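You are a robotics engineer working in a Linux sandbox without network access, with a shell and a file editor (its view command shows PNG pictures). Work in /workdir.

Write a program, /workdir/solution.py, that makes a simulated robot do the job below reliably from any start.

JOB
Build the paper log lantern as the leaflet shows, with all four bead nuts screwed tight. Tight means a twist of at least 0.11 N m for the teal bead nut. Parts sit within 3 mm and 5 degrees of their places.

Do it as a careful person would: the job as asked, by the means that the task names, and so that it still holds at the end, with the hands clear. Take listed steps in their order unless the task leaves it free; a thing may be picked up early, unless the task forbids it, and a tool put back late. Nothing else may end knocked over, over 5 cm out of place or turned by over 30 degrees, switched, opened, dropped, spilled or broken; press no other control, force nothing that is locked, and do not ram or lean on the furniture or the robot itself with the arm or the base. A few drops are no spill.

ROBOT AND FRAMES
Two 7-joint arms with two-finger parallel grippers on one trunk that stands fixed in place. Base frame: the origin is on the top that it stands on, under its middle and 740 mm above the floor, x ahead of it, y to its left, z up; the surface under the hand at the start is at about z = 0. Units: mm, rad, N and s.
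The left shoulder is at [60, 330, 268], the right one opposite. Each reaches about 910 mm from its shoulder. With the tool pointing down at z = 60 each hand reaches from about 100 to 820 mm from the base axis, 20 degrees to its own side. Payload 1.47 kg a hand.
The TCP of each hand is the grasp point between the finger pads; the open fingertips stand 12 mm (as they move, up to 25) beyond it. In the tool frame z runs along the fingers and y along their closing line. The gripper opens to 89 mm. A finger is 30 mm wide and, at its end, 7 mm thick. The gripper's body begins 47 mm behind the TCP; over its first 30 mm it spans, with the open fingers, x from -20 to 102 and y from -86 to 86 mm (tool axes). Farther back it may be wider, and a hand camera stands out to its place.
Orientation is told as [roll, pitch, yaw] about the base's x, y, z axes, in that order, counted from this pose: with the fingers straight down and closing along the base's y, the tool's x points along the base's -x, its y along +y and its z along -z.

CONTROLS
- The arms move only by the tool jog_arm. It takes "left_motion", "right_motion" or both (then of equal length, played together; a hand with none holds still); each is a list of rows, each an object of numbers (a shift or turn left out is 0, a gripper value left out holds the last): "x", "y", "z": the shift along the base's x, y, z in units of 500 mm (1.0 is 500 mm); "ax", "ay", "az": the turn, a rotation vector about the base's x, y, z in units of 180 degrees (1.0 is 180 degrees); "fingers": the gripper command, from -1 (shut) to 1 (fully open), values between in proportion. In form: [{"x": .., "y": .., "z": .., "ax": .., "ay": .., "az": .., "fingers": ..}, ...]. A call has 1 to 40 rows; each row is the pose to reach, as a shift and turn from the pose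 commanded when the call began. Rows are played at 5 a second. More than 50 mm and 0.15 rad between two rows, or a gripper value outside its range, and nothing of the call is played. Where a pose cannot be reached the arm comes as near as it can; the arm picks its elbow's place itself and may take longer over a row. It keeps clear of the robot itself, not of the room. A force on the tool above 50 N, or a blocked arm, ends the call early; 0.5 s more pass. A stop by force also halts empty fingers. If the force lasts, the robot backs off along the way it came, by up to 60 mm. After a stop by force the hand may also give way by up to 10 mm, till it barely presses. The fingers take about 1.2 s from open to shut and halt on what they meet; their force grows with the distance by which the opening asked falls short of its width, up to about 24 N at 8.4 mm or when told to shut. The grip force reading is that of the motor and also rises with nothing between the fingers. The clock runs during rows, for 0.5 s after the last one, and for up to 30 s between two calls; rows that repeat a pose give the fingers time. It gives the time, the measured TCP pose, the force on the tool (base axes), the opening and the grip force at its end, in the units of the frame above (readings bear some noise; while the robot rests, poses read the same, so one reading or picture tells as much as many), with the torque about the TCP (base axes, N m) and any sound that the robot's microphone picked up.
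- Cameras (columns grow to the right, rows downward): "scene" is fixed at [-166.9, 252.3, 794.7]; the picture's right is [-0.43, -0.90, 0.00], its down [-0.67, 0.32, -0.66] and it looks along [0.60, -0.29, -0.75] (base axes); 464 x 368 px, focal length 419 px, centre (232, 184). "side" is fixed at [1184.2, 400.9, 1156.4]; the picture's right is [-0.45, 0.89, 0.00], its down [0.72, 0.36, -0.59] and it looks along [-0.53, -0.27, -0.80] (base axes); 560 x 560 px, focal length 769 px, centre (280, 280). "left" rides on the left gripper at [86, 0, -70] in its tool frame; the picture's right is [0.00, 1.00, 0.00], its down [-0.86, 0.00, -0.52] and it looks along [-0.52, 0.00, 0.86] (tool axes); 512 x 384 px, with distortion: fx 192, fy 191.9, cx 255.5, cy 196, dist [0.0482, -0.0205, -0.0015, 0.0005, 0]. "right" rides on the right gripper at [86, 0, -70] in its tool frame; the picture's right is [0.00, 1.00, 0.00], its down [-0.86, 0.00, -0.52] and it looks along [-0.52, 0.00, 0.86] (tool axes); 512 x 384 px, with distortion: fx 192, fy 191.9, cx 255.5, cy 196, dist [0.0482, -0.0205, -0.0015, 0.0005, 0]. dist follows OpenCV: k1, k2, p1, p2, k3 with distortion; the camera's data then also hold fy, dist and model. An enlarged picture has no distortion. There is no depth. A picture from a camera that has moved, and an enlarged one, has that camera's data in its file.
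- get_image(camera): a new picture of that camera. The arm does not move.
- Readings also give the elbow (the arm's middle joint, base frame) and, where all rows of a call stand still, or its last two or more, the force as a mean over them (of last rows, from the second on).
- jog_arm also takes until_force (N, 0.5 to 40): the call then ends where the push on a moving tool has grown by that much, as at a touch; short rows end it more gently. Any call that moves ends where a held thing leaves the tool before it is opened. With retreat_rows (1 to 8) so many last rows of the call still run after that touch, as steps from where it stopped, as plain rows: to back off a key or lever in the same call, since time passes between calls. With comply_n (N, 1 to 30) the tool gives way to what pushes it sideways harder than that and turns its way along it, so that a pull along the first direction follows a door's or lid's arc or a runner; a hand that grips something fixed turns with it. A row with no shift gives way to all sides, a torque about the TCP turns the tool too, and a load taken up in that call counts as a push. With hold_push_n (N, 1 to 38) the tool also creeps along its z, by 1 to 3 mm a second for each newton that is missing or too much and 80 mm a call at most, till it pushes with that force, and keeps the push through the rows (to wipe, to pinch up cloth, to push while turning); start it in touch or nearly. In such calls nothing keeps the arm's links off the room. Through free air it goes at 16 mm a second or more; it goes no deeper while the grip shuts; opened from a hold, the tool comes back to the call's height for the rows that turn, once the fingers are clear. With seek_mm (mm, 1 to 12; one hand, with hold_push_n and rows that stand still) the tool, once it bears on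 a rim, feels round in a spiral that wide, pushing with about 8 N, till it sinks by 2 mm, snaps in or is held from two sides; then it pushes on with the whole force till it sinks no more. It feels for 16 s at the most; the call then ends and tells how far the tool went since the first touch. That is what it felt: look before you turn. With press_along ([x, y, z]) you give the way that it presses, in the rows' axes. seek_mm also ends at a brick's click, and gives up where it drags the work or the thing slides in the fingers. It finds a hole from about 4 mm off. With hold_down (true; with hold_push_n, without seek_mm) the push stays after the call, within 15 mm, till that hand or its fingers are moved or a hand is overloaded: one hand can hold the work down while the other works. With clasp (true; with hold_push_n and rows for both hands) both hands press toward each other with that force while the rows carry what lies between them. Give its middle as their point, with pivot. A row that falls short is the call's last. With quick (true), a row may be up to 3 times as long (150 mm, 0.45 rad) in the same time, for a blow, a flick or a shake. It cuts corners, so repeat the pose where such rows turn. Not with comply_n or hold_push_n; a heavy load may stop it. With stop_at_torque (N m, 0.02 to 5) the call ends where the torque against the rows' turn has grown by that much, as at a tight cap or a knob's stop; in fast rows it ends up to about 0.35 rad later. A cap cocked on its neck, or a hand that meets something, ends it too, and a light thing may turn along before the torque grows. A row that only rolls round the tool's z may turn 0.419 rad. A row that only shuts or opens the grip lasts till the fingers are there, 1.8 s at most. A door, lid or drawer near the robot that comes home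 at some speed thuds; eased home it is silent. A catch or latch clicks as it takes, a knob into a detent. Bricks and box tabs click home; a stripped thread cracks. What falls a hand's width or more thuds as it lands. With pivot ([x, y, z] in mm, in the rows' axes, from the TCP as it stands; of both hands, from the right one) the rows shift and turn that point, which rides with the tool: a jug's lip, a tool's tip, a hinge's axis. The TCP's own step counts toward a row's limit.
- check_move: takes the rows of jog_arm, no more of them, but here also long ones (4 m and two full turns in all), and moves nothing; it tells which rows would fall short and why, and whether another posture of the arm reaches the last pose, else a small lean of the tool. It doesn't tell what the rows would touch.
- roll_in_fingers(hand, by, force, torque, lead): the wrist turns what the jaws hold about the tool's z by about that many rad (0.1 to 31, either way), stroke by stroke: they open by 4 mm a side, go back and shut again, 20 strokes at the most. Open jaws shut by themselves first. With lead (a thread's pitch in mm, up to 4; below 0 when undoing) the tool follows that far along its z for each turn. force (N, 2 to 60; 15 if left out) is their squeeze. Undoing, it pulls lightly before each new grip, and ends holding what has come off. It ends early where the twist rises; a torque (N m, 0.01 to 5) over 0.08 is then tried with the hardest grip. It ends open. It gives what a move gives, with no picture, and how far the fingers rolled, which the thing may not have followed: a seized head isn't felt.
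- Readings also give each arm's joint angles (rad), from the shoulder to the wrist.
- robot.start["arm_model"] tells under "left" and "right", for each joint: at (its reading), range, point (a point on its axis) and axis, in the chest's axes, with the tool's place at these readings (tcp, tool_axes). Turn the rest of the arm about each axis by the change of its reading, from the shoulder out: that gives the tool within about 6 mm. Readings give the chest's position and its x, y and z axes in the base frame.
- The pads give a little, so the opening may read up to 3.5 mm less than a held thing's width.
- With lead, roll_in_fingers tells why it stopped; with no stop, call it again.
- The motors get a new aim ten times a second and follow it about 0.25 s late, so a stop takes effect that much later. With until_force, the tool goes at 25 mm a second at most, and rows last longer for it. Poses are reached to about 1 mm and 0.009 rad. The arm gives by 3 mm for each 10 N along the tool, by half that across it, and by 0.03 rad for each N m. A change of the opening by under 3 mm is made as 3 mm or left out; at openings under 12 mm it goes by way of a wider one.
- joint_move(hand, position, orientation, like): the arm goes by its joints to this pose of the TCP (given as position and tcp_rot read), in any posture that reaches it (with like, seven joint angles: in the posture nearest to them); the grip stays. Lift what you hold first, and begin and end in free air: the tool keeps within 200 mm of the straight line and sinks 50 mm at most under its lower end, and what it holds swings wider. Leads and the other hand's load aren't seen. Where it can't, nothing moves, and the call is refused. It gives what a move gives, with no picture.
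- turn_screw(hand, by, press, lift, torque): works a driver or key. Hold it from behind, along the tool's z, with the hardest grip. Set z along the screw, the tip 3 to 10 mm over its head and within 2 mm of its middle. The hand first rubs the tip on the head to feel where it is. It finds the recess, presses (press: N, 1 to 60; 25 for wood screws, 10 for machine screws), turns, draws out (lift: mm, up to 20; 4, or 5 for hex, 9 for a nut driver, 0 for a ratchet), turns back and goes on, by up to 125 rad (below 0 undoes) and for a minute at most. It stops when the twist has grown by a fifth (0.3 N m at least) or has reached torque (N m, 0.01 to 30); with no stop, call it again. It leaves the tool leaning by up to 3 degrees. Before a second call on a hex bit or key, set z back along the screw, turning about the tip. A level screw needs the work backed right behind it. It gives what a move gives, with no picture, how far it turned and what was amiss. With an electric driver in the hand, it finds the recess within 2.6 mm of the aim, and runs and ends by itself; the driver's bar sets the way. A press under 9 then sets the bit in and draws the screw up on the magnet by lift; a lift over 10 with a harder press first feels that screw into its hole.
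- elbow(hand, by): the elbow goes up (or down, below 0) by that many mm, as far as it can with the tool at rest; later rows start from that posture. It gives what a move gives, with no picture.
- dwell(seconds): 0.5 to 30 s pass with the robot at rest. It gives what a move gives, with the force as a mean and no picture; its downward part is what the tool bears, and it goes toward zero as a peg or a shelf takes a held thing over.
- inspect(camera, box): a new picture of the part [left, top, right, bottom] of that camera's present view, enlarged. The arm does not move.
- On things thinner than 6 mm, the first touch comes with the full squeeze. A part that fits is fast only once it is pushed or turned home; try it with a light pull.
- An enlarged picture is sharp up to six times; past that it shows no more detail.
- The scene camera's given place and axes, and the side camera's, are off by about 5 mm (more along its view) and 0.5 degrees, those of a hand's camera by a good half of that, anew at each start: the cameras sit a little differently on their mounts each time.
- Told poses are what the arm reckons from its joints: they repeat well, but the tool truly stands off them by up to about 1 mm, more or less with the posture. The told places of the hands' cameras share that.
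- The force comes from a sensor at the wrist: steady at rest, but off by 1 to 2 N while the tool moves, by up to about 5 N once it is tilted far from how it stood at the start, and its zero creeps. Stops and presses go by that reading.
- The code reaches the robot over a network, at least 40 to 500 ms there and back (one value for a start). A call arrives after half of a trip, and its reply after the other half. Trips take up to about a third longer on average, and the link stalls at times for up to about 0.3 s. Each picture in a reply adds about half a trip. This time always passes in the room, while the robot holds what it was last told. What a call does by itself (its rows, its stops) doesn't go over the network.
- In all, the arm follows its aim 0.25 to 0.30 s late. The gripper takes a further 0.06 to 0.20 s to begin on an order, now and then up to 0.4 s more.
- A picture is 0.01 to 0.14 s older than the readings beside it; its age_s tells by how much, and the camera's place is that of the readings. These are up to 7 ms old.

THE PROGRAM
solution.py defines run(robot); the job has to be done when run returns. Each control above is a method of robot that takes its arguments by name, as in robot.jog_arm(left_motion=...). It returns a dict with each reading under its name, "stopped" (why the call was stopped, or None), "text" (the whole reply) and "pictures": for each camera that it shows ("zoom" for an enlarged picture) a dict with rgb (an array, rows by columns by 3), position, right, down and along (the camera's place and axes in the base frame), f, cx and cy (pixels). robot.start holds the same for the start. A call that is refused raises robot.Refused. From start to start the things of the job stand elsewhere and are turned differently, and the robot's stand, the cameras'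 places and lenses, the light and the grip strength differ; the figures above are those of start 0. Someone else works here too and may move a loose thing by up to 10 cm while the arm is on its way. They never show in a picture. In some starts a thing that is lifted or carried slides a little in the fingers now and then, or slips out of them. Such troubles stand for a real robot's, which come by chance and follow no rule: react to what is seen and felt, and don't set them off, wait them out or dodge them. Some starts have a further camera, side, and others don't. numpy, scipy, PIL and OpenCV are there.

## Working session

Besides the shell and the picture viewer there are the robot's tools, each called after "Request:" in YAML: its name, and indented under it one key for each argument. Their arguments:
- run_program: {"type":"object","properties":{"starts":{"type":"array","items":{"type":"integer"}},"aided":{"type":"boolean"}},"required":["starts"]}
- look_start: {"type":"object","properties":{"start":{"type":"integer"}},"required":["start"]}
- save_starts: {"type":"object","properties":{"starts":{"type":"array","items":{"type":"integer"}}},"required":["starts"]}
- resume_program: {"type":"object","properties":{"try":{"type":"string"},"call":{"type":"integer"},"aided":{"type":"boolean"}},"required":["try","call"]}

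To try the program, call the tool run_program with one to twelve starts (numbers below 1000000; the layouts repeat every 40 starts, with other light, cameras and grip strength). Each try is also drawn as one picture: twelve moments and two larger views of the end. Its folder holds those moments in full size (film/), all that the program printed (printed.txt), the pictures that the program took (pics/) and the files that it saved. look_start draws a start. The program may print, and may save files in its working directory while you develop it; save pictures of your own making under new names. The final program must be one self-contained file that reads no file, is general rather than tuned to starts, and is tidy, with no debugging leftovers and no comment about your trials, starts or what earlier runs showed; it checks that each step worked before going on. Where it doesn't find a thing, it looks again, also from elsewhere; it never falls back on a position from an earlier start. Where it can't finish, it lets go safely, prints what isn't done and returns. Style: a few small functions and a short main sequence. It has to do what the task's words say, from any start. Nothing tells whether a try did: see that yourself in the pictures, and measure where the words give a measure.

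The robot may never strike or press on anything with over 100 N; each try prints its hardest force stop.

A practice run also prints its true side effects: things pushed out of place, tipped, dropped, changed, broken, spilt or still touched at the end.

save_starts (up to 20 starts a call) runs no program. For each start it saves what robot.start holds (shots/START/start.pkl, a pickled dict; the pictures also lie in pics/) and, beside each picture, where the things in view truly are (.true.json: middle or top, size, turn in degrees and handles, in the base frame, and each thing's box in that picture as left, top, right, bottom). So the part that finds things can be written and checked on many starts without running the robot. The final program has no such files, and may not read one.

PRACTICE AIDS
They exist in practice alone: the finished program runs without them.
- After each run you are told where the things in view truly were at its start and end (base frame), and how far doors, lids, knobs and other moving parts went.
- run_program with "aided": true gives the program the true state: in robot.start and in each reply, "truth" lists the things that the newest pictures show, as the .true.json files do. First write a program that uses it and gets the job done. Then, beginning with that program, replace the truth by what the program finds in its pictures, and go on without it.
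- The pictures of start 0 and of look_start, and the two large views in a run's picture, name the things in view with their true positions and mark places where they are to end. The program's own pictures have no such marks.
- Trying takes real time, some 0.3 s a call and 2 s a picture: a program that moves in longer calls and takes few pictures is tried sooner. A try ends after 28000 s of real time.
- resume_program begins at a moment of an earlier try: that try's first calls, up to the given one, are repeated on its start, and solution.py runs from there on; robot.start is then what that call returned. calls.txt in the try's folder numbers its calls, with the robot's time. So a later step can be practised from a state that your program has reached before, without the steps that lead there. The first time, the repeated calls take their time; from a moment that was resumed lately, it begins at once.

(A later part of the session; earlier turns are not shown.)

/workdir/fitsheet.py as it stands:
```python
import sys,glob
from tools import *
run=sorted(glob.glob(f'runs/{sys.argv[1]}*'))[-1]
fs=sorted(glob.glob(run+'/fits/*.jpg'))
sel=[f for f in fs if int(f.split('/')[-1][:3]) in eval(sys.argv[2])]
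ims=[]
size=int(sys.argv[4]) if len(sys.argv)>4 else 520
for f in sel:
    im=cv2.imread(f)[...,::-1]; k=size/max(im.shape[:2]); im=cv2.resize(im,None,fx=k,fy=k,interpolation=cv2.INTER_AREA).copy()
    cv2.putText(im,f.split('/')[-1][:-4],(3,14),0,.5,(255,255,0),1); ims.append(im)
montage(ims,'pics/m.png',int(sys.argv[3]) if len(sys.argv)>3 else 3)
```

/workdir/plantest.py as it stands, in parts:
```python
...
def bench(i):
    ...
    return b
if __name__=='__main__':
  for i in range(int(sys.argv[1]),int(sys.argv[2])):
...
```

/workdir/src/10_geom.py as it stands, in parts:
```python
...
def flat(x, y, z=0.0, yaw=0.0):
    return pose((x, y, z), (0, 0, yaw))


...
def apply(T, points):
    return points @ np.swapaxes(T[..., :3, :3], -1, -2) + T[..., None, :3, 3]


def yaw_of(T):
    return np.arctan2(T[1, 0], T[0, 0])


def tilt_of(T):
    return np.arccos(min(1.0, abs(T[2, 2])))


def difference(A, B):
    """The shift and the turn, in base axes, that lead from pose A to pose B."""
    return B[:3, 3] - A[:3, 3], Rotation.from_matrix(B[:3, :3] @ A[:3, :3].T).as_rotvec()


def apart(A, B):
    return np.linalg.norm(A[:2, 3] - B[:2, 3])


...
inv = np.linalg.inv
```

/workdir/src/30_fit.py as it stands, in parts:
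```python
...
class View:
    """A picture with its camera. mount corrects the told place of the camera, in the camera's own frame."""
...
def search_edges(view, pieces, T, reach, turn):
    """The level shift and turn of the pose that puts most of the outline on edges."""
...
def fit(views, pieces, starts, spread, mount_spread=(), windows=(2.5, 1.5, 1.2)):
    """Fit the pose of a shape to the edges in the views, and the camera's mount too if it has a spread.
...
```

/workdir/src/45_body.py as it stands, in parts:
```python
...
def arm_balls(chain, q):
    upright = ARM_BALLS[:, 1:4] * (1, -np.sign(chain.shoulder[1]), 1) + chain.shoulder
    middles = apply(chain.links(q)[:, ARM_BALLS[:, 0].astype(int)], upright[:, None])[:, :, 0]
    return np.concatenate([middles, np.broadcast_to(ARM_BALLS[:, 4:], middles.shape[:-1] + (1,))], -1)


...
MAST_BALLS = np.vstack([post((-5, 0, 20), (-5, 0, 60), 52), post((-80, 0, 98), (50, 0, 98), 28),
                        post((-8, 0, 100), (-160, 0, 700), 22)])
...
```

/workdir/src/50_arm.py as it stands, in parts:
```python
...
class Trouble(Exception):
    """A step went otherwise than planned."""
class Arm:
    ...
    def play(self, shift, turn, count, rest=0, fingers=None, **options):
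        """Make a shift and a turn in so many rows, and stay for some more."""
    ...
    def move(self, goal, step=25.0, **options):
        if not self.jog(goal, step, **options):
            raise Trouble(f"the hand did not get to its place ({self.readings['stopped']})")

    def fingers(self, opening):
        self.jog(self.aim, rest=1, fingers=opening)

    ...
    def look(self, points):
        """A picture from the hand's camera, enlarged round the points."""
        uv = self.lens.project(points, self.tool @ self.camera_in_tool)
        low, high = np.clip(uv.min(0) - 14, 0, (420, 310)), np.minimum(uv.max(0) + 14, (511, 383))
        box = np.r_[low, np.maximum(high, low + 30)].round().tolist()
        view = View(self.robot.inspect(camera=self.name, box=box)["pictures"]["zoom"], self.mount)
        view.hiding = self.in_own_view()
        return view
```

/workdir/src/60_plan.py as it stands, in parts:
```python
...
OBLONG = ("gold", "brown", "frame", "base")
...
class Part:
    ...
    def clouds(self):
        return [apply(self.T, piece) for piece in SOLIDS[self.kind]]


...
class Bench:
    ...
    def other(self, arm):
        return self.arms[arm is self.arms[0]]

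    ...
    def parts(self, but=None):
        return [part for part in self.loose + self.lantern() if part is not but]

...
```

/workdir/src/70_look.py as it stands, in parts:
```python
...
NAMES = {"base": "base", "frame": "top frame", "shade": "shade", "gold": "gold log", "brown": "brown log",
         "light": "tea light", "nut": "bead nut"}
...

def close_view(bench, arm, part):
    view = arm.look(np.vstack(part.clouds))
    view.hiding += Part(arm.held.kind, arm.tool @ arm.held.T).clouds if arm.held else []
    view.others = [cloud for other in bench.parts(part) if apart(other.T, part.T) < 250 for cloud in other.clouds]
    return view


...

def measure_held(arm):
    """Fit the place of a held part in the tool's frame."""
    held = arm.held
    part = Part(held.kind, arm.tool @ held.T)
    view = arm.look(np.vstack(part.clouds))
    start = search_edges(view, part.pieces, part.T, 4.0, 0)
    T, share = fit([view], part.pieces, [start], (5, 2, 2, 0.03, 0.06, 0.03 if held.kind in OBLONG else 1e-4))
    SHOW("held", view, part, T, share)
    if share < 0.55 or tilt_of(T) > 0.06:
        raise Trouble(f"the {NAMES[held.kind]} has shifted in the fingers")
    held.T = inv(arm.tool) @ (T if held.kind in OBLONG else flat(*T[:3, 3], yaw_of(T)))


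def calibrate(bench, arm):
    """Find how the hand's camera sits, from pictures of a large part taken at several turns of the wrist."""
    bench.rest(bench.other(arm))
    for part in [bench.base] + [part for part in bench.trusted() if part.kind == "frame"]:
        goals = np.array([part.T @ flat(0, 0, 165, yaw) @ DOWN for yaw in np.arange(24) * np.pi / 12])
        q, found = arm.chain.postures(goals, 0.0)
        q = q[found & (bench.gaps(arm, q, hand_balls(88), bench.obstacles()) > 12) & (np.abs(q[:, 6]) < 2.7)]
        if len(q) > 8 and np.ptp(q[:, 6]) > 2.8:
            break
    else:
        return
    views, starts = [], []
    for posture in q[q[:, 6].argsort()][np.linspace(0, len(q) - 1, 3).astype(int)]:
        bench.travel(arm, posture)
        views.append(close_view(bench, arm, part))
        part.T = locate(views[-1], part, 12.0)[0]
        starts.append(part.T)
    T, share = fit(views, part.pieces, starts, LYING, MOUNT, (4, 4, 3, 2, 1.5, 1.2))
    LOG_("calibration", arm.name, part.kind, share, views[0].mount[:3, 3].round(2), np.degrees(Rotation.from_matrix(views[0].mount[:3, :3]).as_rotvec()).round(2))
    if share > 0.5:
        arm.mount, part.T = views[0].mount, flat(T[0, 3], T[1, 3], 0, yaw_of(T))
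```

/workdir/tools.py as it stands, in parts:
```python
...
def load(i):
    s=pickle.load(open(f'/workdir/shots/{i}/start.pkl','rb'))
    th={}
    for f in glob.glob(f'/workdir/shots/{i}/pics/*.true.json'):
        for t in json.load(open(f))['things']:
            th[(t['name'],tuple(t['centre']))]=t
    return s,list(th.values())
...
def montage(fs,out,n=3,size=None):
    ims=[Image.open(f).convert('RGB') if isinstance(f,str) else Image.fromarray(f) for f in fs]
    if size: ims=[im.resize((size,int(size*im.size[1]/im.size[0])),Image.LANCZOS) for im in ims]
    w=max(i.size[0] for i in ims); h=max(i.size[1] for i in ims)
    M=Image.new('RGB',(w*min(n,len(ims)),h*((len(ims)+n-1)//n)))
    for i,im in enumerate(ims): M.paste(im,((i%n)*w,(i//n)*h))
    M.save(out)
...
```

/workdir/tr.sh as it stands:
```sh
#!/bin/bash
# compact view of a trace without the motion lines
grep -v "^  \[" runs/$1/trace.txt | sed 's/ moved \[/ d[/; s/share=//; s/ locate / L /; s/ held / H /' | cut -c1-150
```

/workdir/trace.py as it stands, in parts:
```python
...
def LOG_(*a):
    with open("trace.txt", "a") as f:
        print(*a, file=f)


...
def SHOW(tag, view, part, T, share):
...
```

```bash
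cd /workdir && ./tr.sh 021_start12 | sed -n '/FETCH frame/,$p' | cut -c1-130; python - <<'EOF'
from tools import *
for i in (3,12):
    s,th=load(i); print([(t['centre'],t['yaw']) for t in th if 'base' in t['name']])
EOF
```

```text
FETCH frame right [ 441. -111.] 1
  #67 L frame 0.87 at [ 441.4 -109.3   -0. ] yaw=3.0 d[ 0.4  -1.27 -0.  ] [ 0. -0.  3.]
  #68 L base 0.65 at [406.6 150.9  -0. ] yaw=139.8 d[ 0.11  1.87 -0.  ] [ 0.  -0.   0.1]
  #69 H frame 0.82 at [408.  153.  125.1] yaw=-40.2 d[-1.28  1.28  0.21] [ 0.2 -0.3 -0.1]
   seat frame 17.2
  #70 L base 0.60 at [406.9 151.1  -0. ] yaw=139.8 d[-0.15 -0.33 -0.  ] [0. 0. 0.]
  #71 H frame 0.81 at [407.  150.3 124.7] yaw=-40.2 d[ 0.44 -0.33 -0.22] [-0.1 -0.   0. ]
   seat frame 0.37
  #72 H frame 0.77 at [407.6 151.7  78.4] yaw=-40.2 d[-0.08  0.62  0.01] [ 0.6  0.1 -0.1]
  #73 L base 0.79 at [407.8 151.7  -0. ] yaw=139.8 d[-0.28 -1.05 -0.  ] [-0. -0. -0.]
  #74 L frame 0.84 at [407.9 151.6  78. ] yaw=139.8 d[-0.08  0.02 -0.  ] [-0.  0.  0.]
   CONFIRM frame 0.84 0.1
FETCH nut right [511.   2.] 1
  #75 L nut 0.77 at [511.    0.7  -0. ] yaw=0.0 d[-0.04 -1.33 -0.  ] [ 0. -0.  0.]
  #76 L base 0.58 at [408.1 152.3  -0. ] yaw=140.1 d[ 0.21 -0.61 -0.  ] [-0.   0.   0.4]
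  #77 H nut 1.00 at [342.8 146.2 130.7] yaw=162.5 d[-0.88 -1.   -0.39] [0.2 0.2 0. ]
   seat nut -0.14
  #78 H nut 0.97 at [341.9 145.8  90.2] yaw=163.0 d[0.14 0.03 0.37] [0.2 0.1 0. ]
   turned 5.433 False
   turned 9.667 False
   turned 13.911999999999999 False
   turned 18.18 False
   turned 22.427999999999997 False
   turned 26.696999999999996 False
   turned 30.929999999999996 False
   turned 35.163999999999994 False
   turned 35.43299999999999 True
   twists [0.0, 0.06, 0.14, 0.2, 0.19]
  #79 L base 0.69 at [407.4 151.3  -0. ] yaw=140.0 d[-0.14  1.12 -0.  ] [-0.  -0.  -0.2]
  #80 L nut 0.00 at [341.2 145.6  84. ] yaw=140.0 d[-0.  0.  0.] [ 0.  0. -0.]
   CONFIRM nut 0.0 0.0
FETCH nut right [329. -82.] 1
  #81 L nut 0.83 at [329.9 -83.8  -0. ] yaw=-0.0 d[ 0.89 -1.75 -0.  ] [-0. -0. -0.]
  #82 L base 0.75 at [407.5 151.8  -0. ] yaw=140.0 d[ 0.24 -0.46 -0.  ] [-0. -0.  0.]
  #83 H nut 0.97 at [473.7 157.3 131.2] yaw=164.1 d[ 0.41 -1.19  0.5 ] [-0.2  0.5  0. ]
   seat nut 0.15
  #84 H nut 0.93 at [474.3 157.2  90.4] yaw=164.1 d[0.21 0.19 0.25] [-0.4  0.7  0. ]
   turned 5.3469999999999995 False
   turned 9.491999999999999 False
   turned 13.636999999999999 False
   turned 17.764 False
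   turned 21.883 False
   turned 26.018 False
   turned 30.166 False
   turned 34.299 False
   turned 34.896 True
   twists [0.0, 0.12, 0.13, 0.15, 0.19, 0.25]
  #85 L base 0.76 at [407.6 152.4  -0. ] yaw=139.7 d[ 0.36 -0.44 -0.  ] [-0.  -0.  -0.3]
  #86 L nut 0.00 at [473.8 157.9  84. ] yaw=139.7 d[-0.  0.  0.] [ 0.  0. -0.]
   CONFIRM nut 0.0 0.0
FETCH nut right [ 407. -220.] 1
  #87 L nut 0.88 at [ 409.3 -219.8   -0. ] yaw=0.0 d[ 2.28  0.19 -0.  ] [-0. -0.  0.]
  #88 L base 0.63 at [408.1 151.5  -0. ] yaw=139.7 d[-1.02  0.3  -0.  ] [-0. -0. -0.]
  #89 H nut 0.94 at [414.8  86.2 129.5] yaw=118.5 d[-1.71 -2.16  0.23] [-0.   0.5  0. ]
   seat nut 4.1
  #90 L base 0.70 at [408.  152.1  -0. ] yaw=139.7 d[ 0.48 -0.35 -0.  ] [ 0. -0. -0.]
  #91 H nut 0.88 at [411.7  85.9 124.9] yaw=118.5 d[ 1.14  0.62 -0.4 ] [-0.2  0.6  0. ]
   seat nut 3.48
  #92 L base 0.68 at [408.  151.9  -0. ] yaw=139.7 d[-0.18  0.17 -0.  ] [ 0. -0.  0.]
  #93 H nut 0.90 at [412.2  86.5 125.6] yaw=118.5 d[0.12 0.36 0.01] [-0.3  0.6  0. ]
   seat nut 4.6
  #94 L base 0.67 at [407.9 151.9  -0. ] yaw=139.6 d[ 0.12  0.04 -0.  ] [ 0.  -0.  -0.1]
  #95 H nut 0.90 at [411.4  85.4 125.4] yaw=118.5 d[ 0.11 -0.02  0.19] [-0.2  0.7  0. ]
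   seat nut 2.99
  #96 L base 0.69 at [407.9 152.   -0. ] yaw=139.7 d[ 0.12 -0.07 -0.  ] [ 0.  -0.   0.1]
  #97 H nut 0.90 at [415.2  85.2 125.7] yaw=118.0 d[-0.06 -0.33  0.27] [-0.1  0.7  0. ]
   seat nut 3.86
  #98 L base 0.73 at [408.  151.8  -0. ] yaw=139.7 d[-0.28  0.06 -0.  ] [ 0. -0.  0.]
  #99 H nut 0.97 at [413.1  86.7 124.9] yaw=118.5 d[-0.1   0.28  0.09] [-0.2  0.8  0. ]
   seat nut 3.45
TROUBLE the bead nut does not go in
FETCH nut right [ 500. -136.] 1
  #100 L nut 0.83 at [ 499.5 -134.5   -0. ] yaw=-0.0 d[-0.5  -1.55 -0.  ] [-0.  0. -0.]
  #101 L base 0.77 at [408.2 151.4  -0. ] yaw=139.2 d[-0.36  0.24 -0.  ] [ 0.  -0.  -0.5]
  #102 H nut 0.91 at [415.7  85.4 129.9] yaw=118.6 d[-1.28 -2.1  -0.05] [-0.1  0.7  0. ]
   seat nut -0.1
  #103 H nut 0.90 at [412.4  84.8  89.9] yaw=118.0 d[0.48 0.77 0.04] [-0.2  0.8  0. ]
   turned 5.442 False
   turned 9.779 False
   turned 14.100999999999999 False
   turned 18.406999999999996 False
   turned 22.727999999999994 False
   turned 27.061999999999994 False
   turned 31.375999999999994 False
   turned 35.70399999999999 False
   turned 35.89999999999999 True
   twists [0.0, 0.05, 0.08, 0.13, 0.23, 0.3]
  #104 L base 0.69 at [408.3 151.4  -0. ] yaw=138.5 d[-0.09 -0.05 -0.  ] [-0.  -0.  -0.7]
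  #105 L nut 0.00 at [412.3  85.   84. ] yaw=138.5 d[0. 0. 0.] [0. 0. 0.]
   CONFIRM nut 0.0 0.0
FETCH nut right [561. -48.] 1
  #106 L nut 0.96 at [559.8 -49.    0. ] yaw=0.0 d[ 1.83 -0.97  0.  ] [ 0. -0.  0.]
  #107 L base 0.67 at [408.2 151.1  -0. ] yaw=138.6 d[-0.13  0.25 -0.  ] [-0.   0.   0.1]
  #108 H nut 1.00 at [405.2 218.7 130.2] yaw=-164.6 d[-1.29 -0.67 -0.03] [ 0.   0.6 -0. ]
   seat nut 0.01
  #109 H nut 0.92 at [402.7 217.8  90.3] yaw=-164.6 d[0.35 0.18 0.3 ] [ 0.   0.4 -0. ]
   turned 5.39 False
   turned 9.568000000000001 False
   turned 13.736 False
   turned 17.904 False
   turned 22.073 False
   turned 26.241 False
   turned 30.414 False
   turned 34.586 False
   turned 35.317 True
   twists [0.0, 0.07, 0.13, 0.17, 0.23]
  #110 L base 0.67 at [404.3 151.7  -0. ] yaw=135.0 d[ 3.32  2.07 -0.  ] [ 0.   0.  -3.6]
  #111 L nut 0.00 at [404.3 218.2  84. ] yaw=135.0 d[0. 0. 0.] [0. 0. 0.]
   CONFIRM nut 0.0 0.0
[([450.0, 28.0, 48.0], 180.0)]
[([407.0, 153.0, 48.0], -40.0)]
```

```bash
cd /workdir && python fitsheet.py 021_start12 '[77,83,89,91,102,88,90,69,68]' 3 420
```

```text
(no output)
```

View /workdir/pics/m.png

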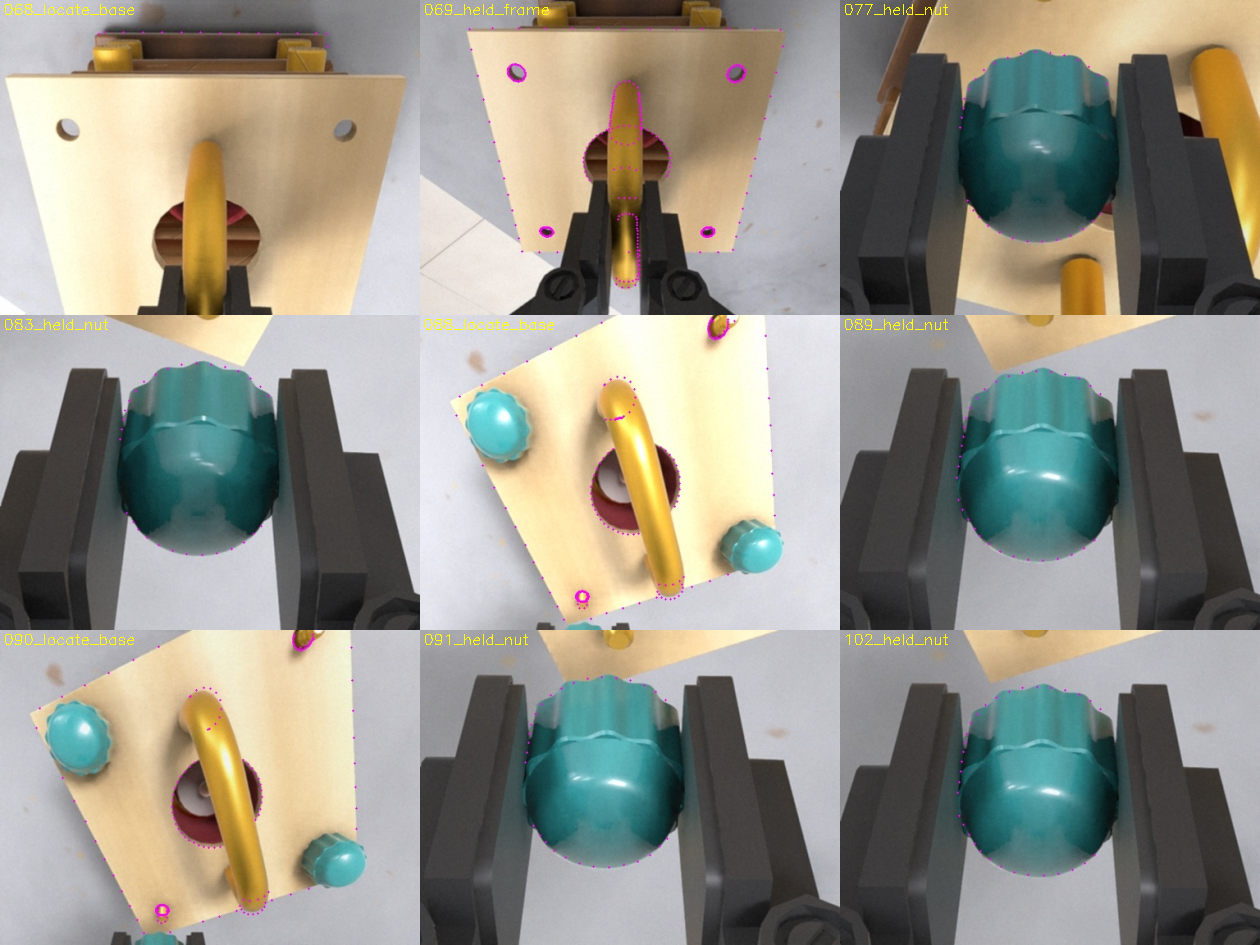

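```bash
cd /workdir && cat > layplot.py <<'EOF'
from plantest import *
def plot(b,extra=(),pts=(),title=''):
    im=np.full((330,400,3),255,np.uint8); Li=inv(b.leaflet)
    def P(w):
        l=apply(Li,np.atleast_2d(w)); return np.c_[200+l[:,0]/3.4,75-l[:,1]/3.4].round().astype(np.int32)
    cv2.polylines(im,[P(apply(b.leaflet,np.array([[-650,-645,0],[650,-645,0],[650,205,0],[-650,205,0.]])))],True,(0,0,0))
    cv2.polylines(im,[P(apply(b.leaflet,np.array([[-230,0,0],[230,0,0],[230,150,0],[-230,150,0.]])))],True,(0,0,255))
    col=dict(base=(120,60,20),frame=(220,190,140),gold=(230,180,0),brown=(150,90,40),shade=(220,0,0),light=(170,170,170),nut=(0,160,150))
    for p in b.parts(): cv2.fillConvexPoly(im,cv2.convexHull(P(p.clouds[0])),col[p.kind])
    for a in b.arms:
        cv2.circle(im,tuple(P(a.chain.shoulder)[0].tolist()),17,(0,0,0)); cv2.circle(im,tuple(P(a.chain.shoulder)[0].tolist()),76,(200,200,200))
        for x in arm_balls(a.chain,a.resting[None])[0]: cv2.circle(im,tuple(P(x[:3])[0].tolist()),2,(255,0,255))
    for x in MAST_BALLS[:14]: cv2.circle(im,tuple(P(x[:3])[0].tolist()),int(x[3]/3.4),(90,90,90))
    for p in extra: cv2.polylines(im,[cv2.convexHull(P(p.clouds[0]))],True,(0,200,0),2)
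    for x in pts: cv2.circle(im,tuple(P(x)[0].tolist()),1,(0,200,0))
    cv2.putText(im,title,(5,322),0,.5,(0,0,0)); return im
if __name__=='__main__':
    montage([plot(bench(i),title=str(i)) for i in eval(sys.argv[1])],'pics/m.png',4)
EOF
python layplot.py '[1,2,7,18,21,23,26,33,37,38,3,14]'
```

```text
(no output)
```

View /workdir/pics/m.png

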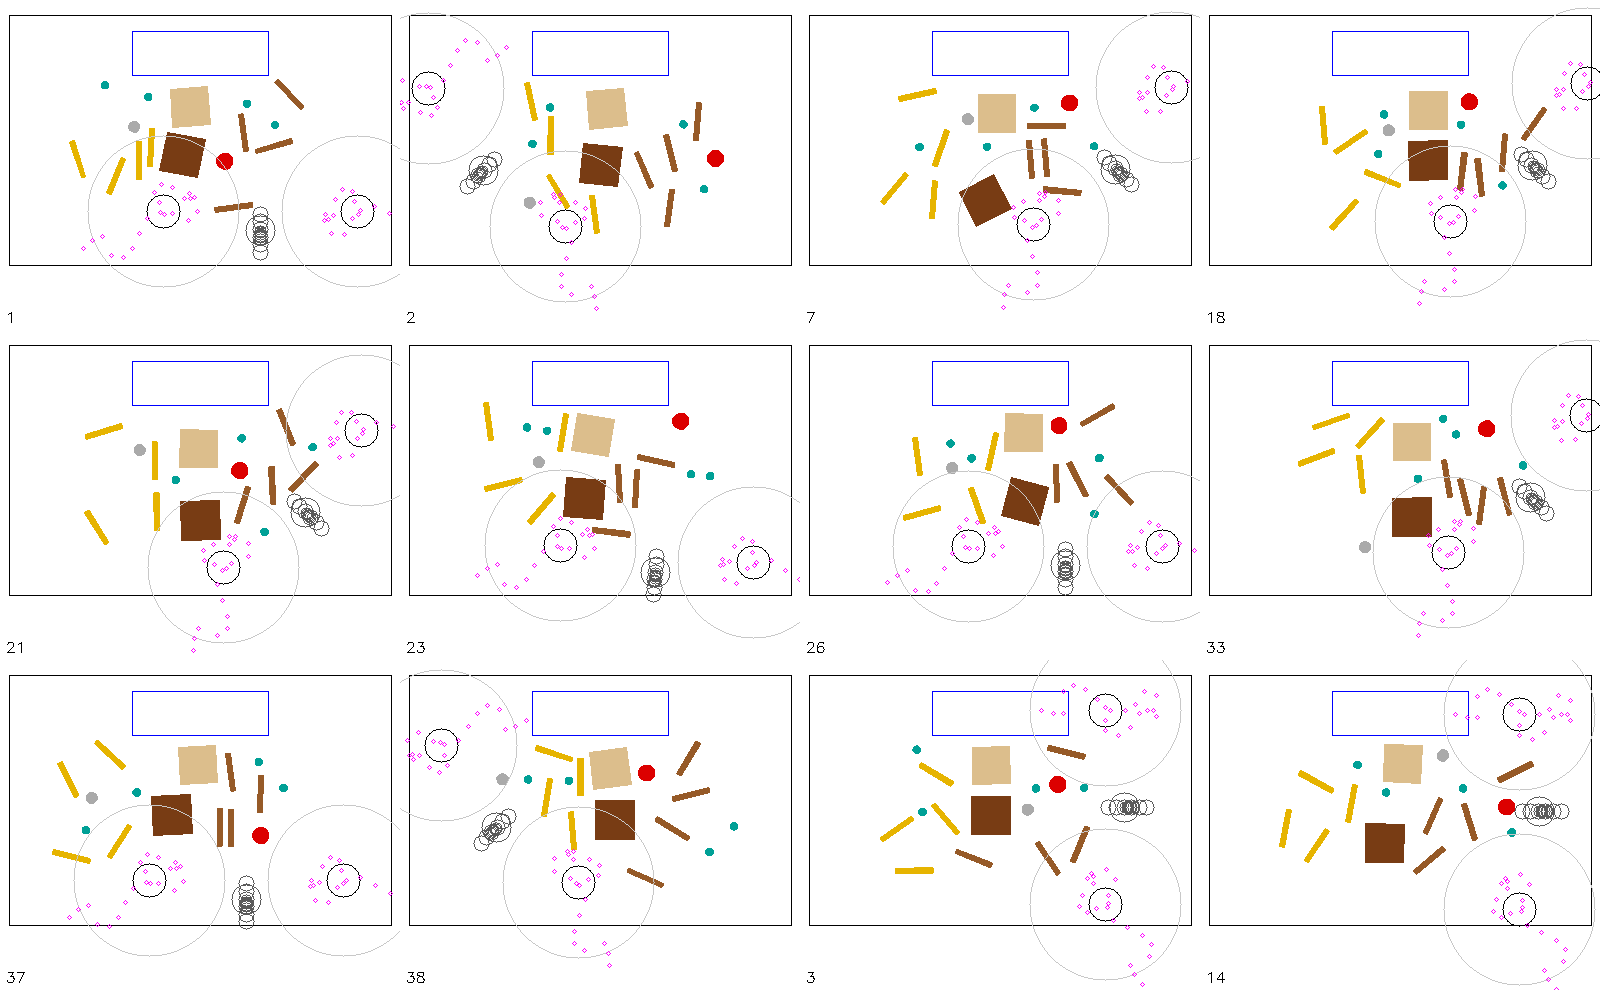

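```bash
cd /workdir && (python dettest.py > leafscores.txt 2>&1 &) ; python - <<'EOF'
import re
p='src/50_arm.py'; s=open(p).read()
s=s.replace('''    def fingers(self, opening):''','''    def settle(self, goal):
        """Go to a pose, and take out what the arm misses it by."""
        self.move(goal)
        LOG_("   missed", difference(self.tool, goal)[0].round(1), difference(self.tool, goal)[1].round(3))
        self.play(*difference(self.tool, goal), 0)
        LOG_("   then", difference(self.tool, goal)[0].round(1), difference(self.tool, goal)[1].round(3))
        self.aim = goal

    def fingers(self, opening):''')
s=s.replace('''        view = View(self.robot.inspect(camera=self.name, box=box)["pictures"]["zoom"], self.mount)
''','''        self.readings.update(self.robot.inspect(camera=self.name, box=box))
        view = View(self.readings["pictures"]["zoom"], self.mount)
''')
open(p,'w').write(s)

p='src/70_look.py'; s=open(p).read()
a=s.index('def measure_held'); b=s.index('def calibrate')
s=s[:a]+'''def measure_held(arm):
    """Fit the place of a held part in the tool's frame. Its height and tilt there change only on clear evidence."""
    held = arm.held
    view = arm.look(np.vstack(Part(held.kind, arm.tool @ held.T).clouds))
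    part, spin = Part(held.kind, arm.tool @ held.T), 0.03 if held.kind in OBLONG else 1e-4
    start = search_edges(view, part.pieces, part.T, 4.0, 0)
    firm, slid = (fit([view], part.pieces, [start], (5, 2, 3 * give, 0.03 * give, 0.06 * give, spin)) for give in (0.05, 1))
    T, share = slid if slid[1] > firm[1] + 0.15 else firm
    SHOW("held", view, part, T, share)
    LOG_("   slid", round(slid[1], 2), (inv(part.T) @ slid[0])[:3, 3].round(1))
    if share < 0.55 or tilt_of(T) > 0.06:
        raise Trouble(f"the {NAMES[held.kind]} has shifted in the fingers")
    held.T = inv(arm.tool) @ (T if held.kind in OBLONG else flat(*T[:3, 3], yaw_of(T)))


'''+s[b:]
s=s.replace('''def close_view(bench, arm, part):
    view = arm.look(np.vstack(part.clouds))
    view.hiding += Part(arm.held.kind, arm.tool @ arm.held.T).clouds if arm.held else []
    view.others = [cloud for other in bench.parts(part) if apart(other.T, part.T) < 250 for cloud in other.clouds]
    return view
''','''def neighbours(bench, part):
    return [cloud for other in bench.parts() for cloud in other.clouds
            if apart(other.T, part.T) < 250 and not (other.kind == part.kind and np.allclose(other.T, part.T))]


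def close_view(bench, arm, part):
    view = arm.look(np.vstack(part.clouds))
    view.hiding += Part(arm.held.kind, arm.tool @ arm.held.T).clouds if arm.held else []
    view.others = neighbours(bench, part)
    return view
''')
open(p,'w').write(s)
EOF
grep -n "inspect" -A3 runs/021_start3/calls.txt | head -8 | cut -c1-300
```

```text
23:23 68.1 s inspect
24-24 72.1 s joint_move
25:25 72.2 s inspect
26-26 76.7 s joint_move
27:27 76.8 s inspect
28-28 80.5 s joint_move
29-29 82.4 s joint_move
30-30 84.9 s joint_move
```

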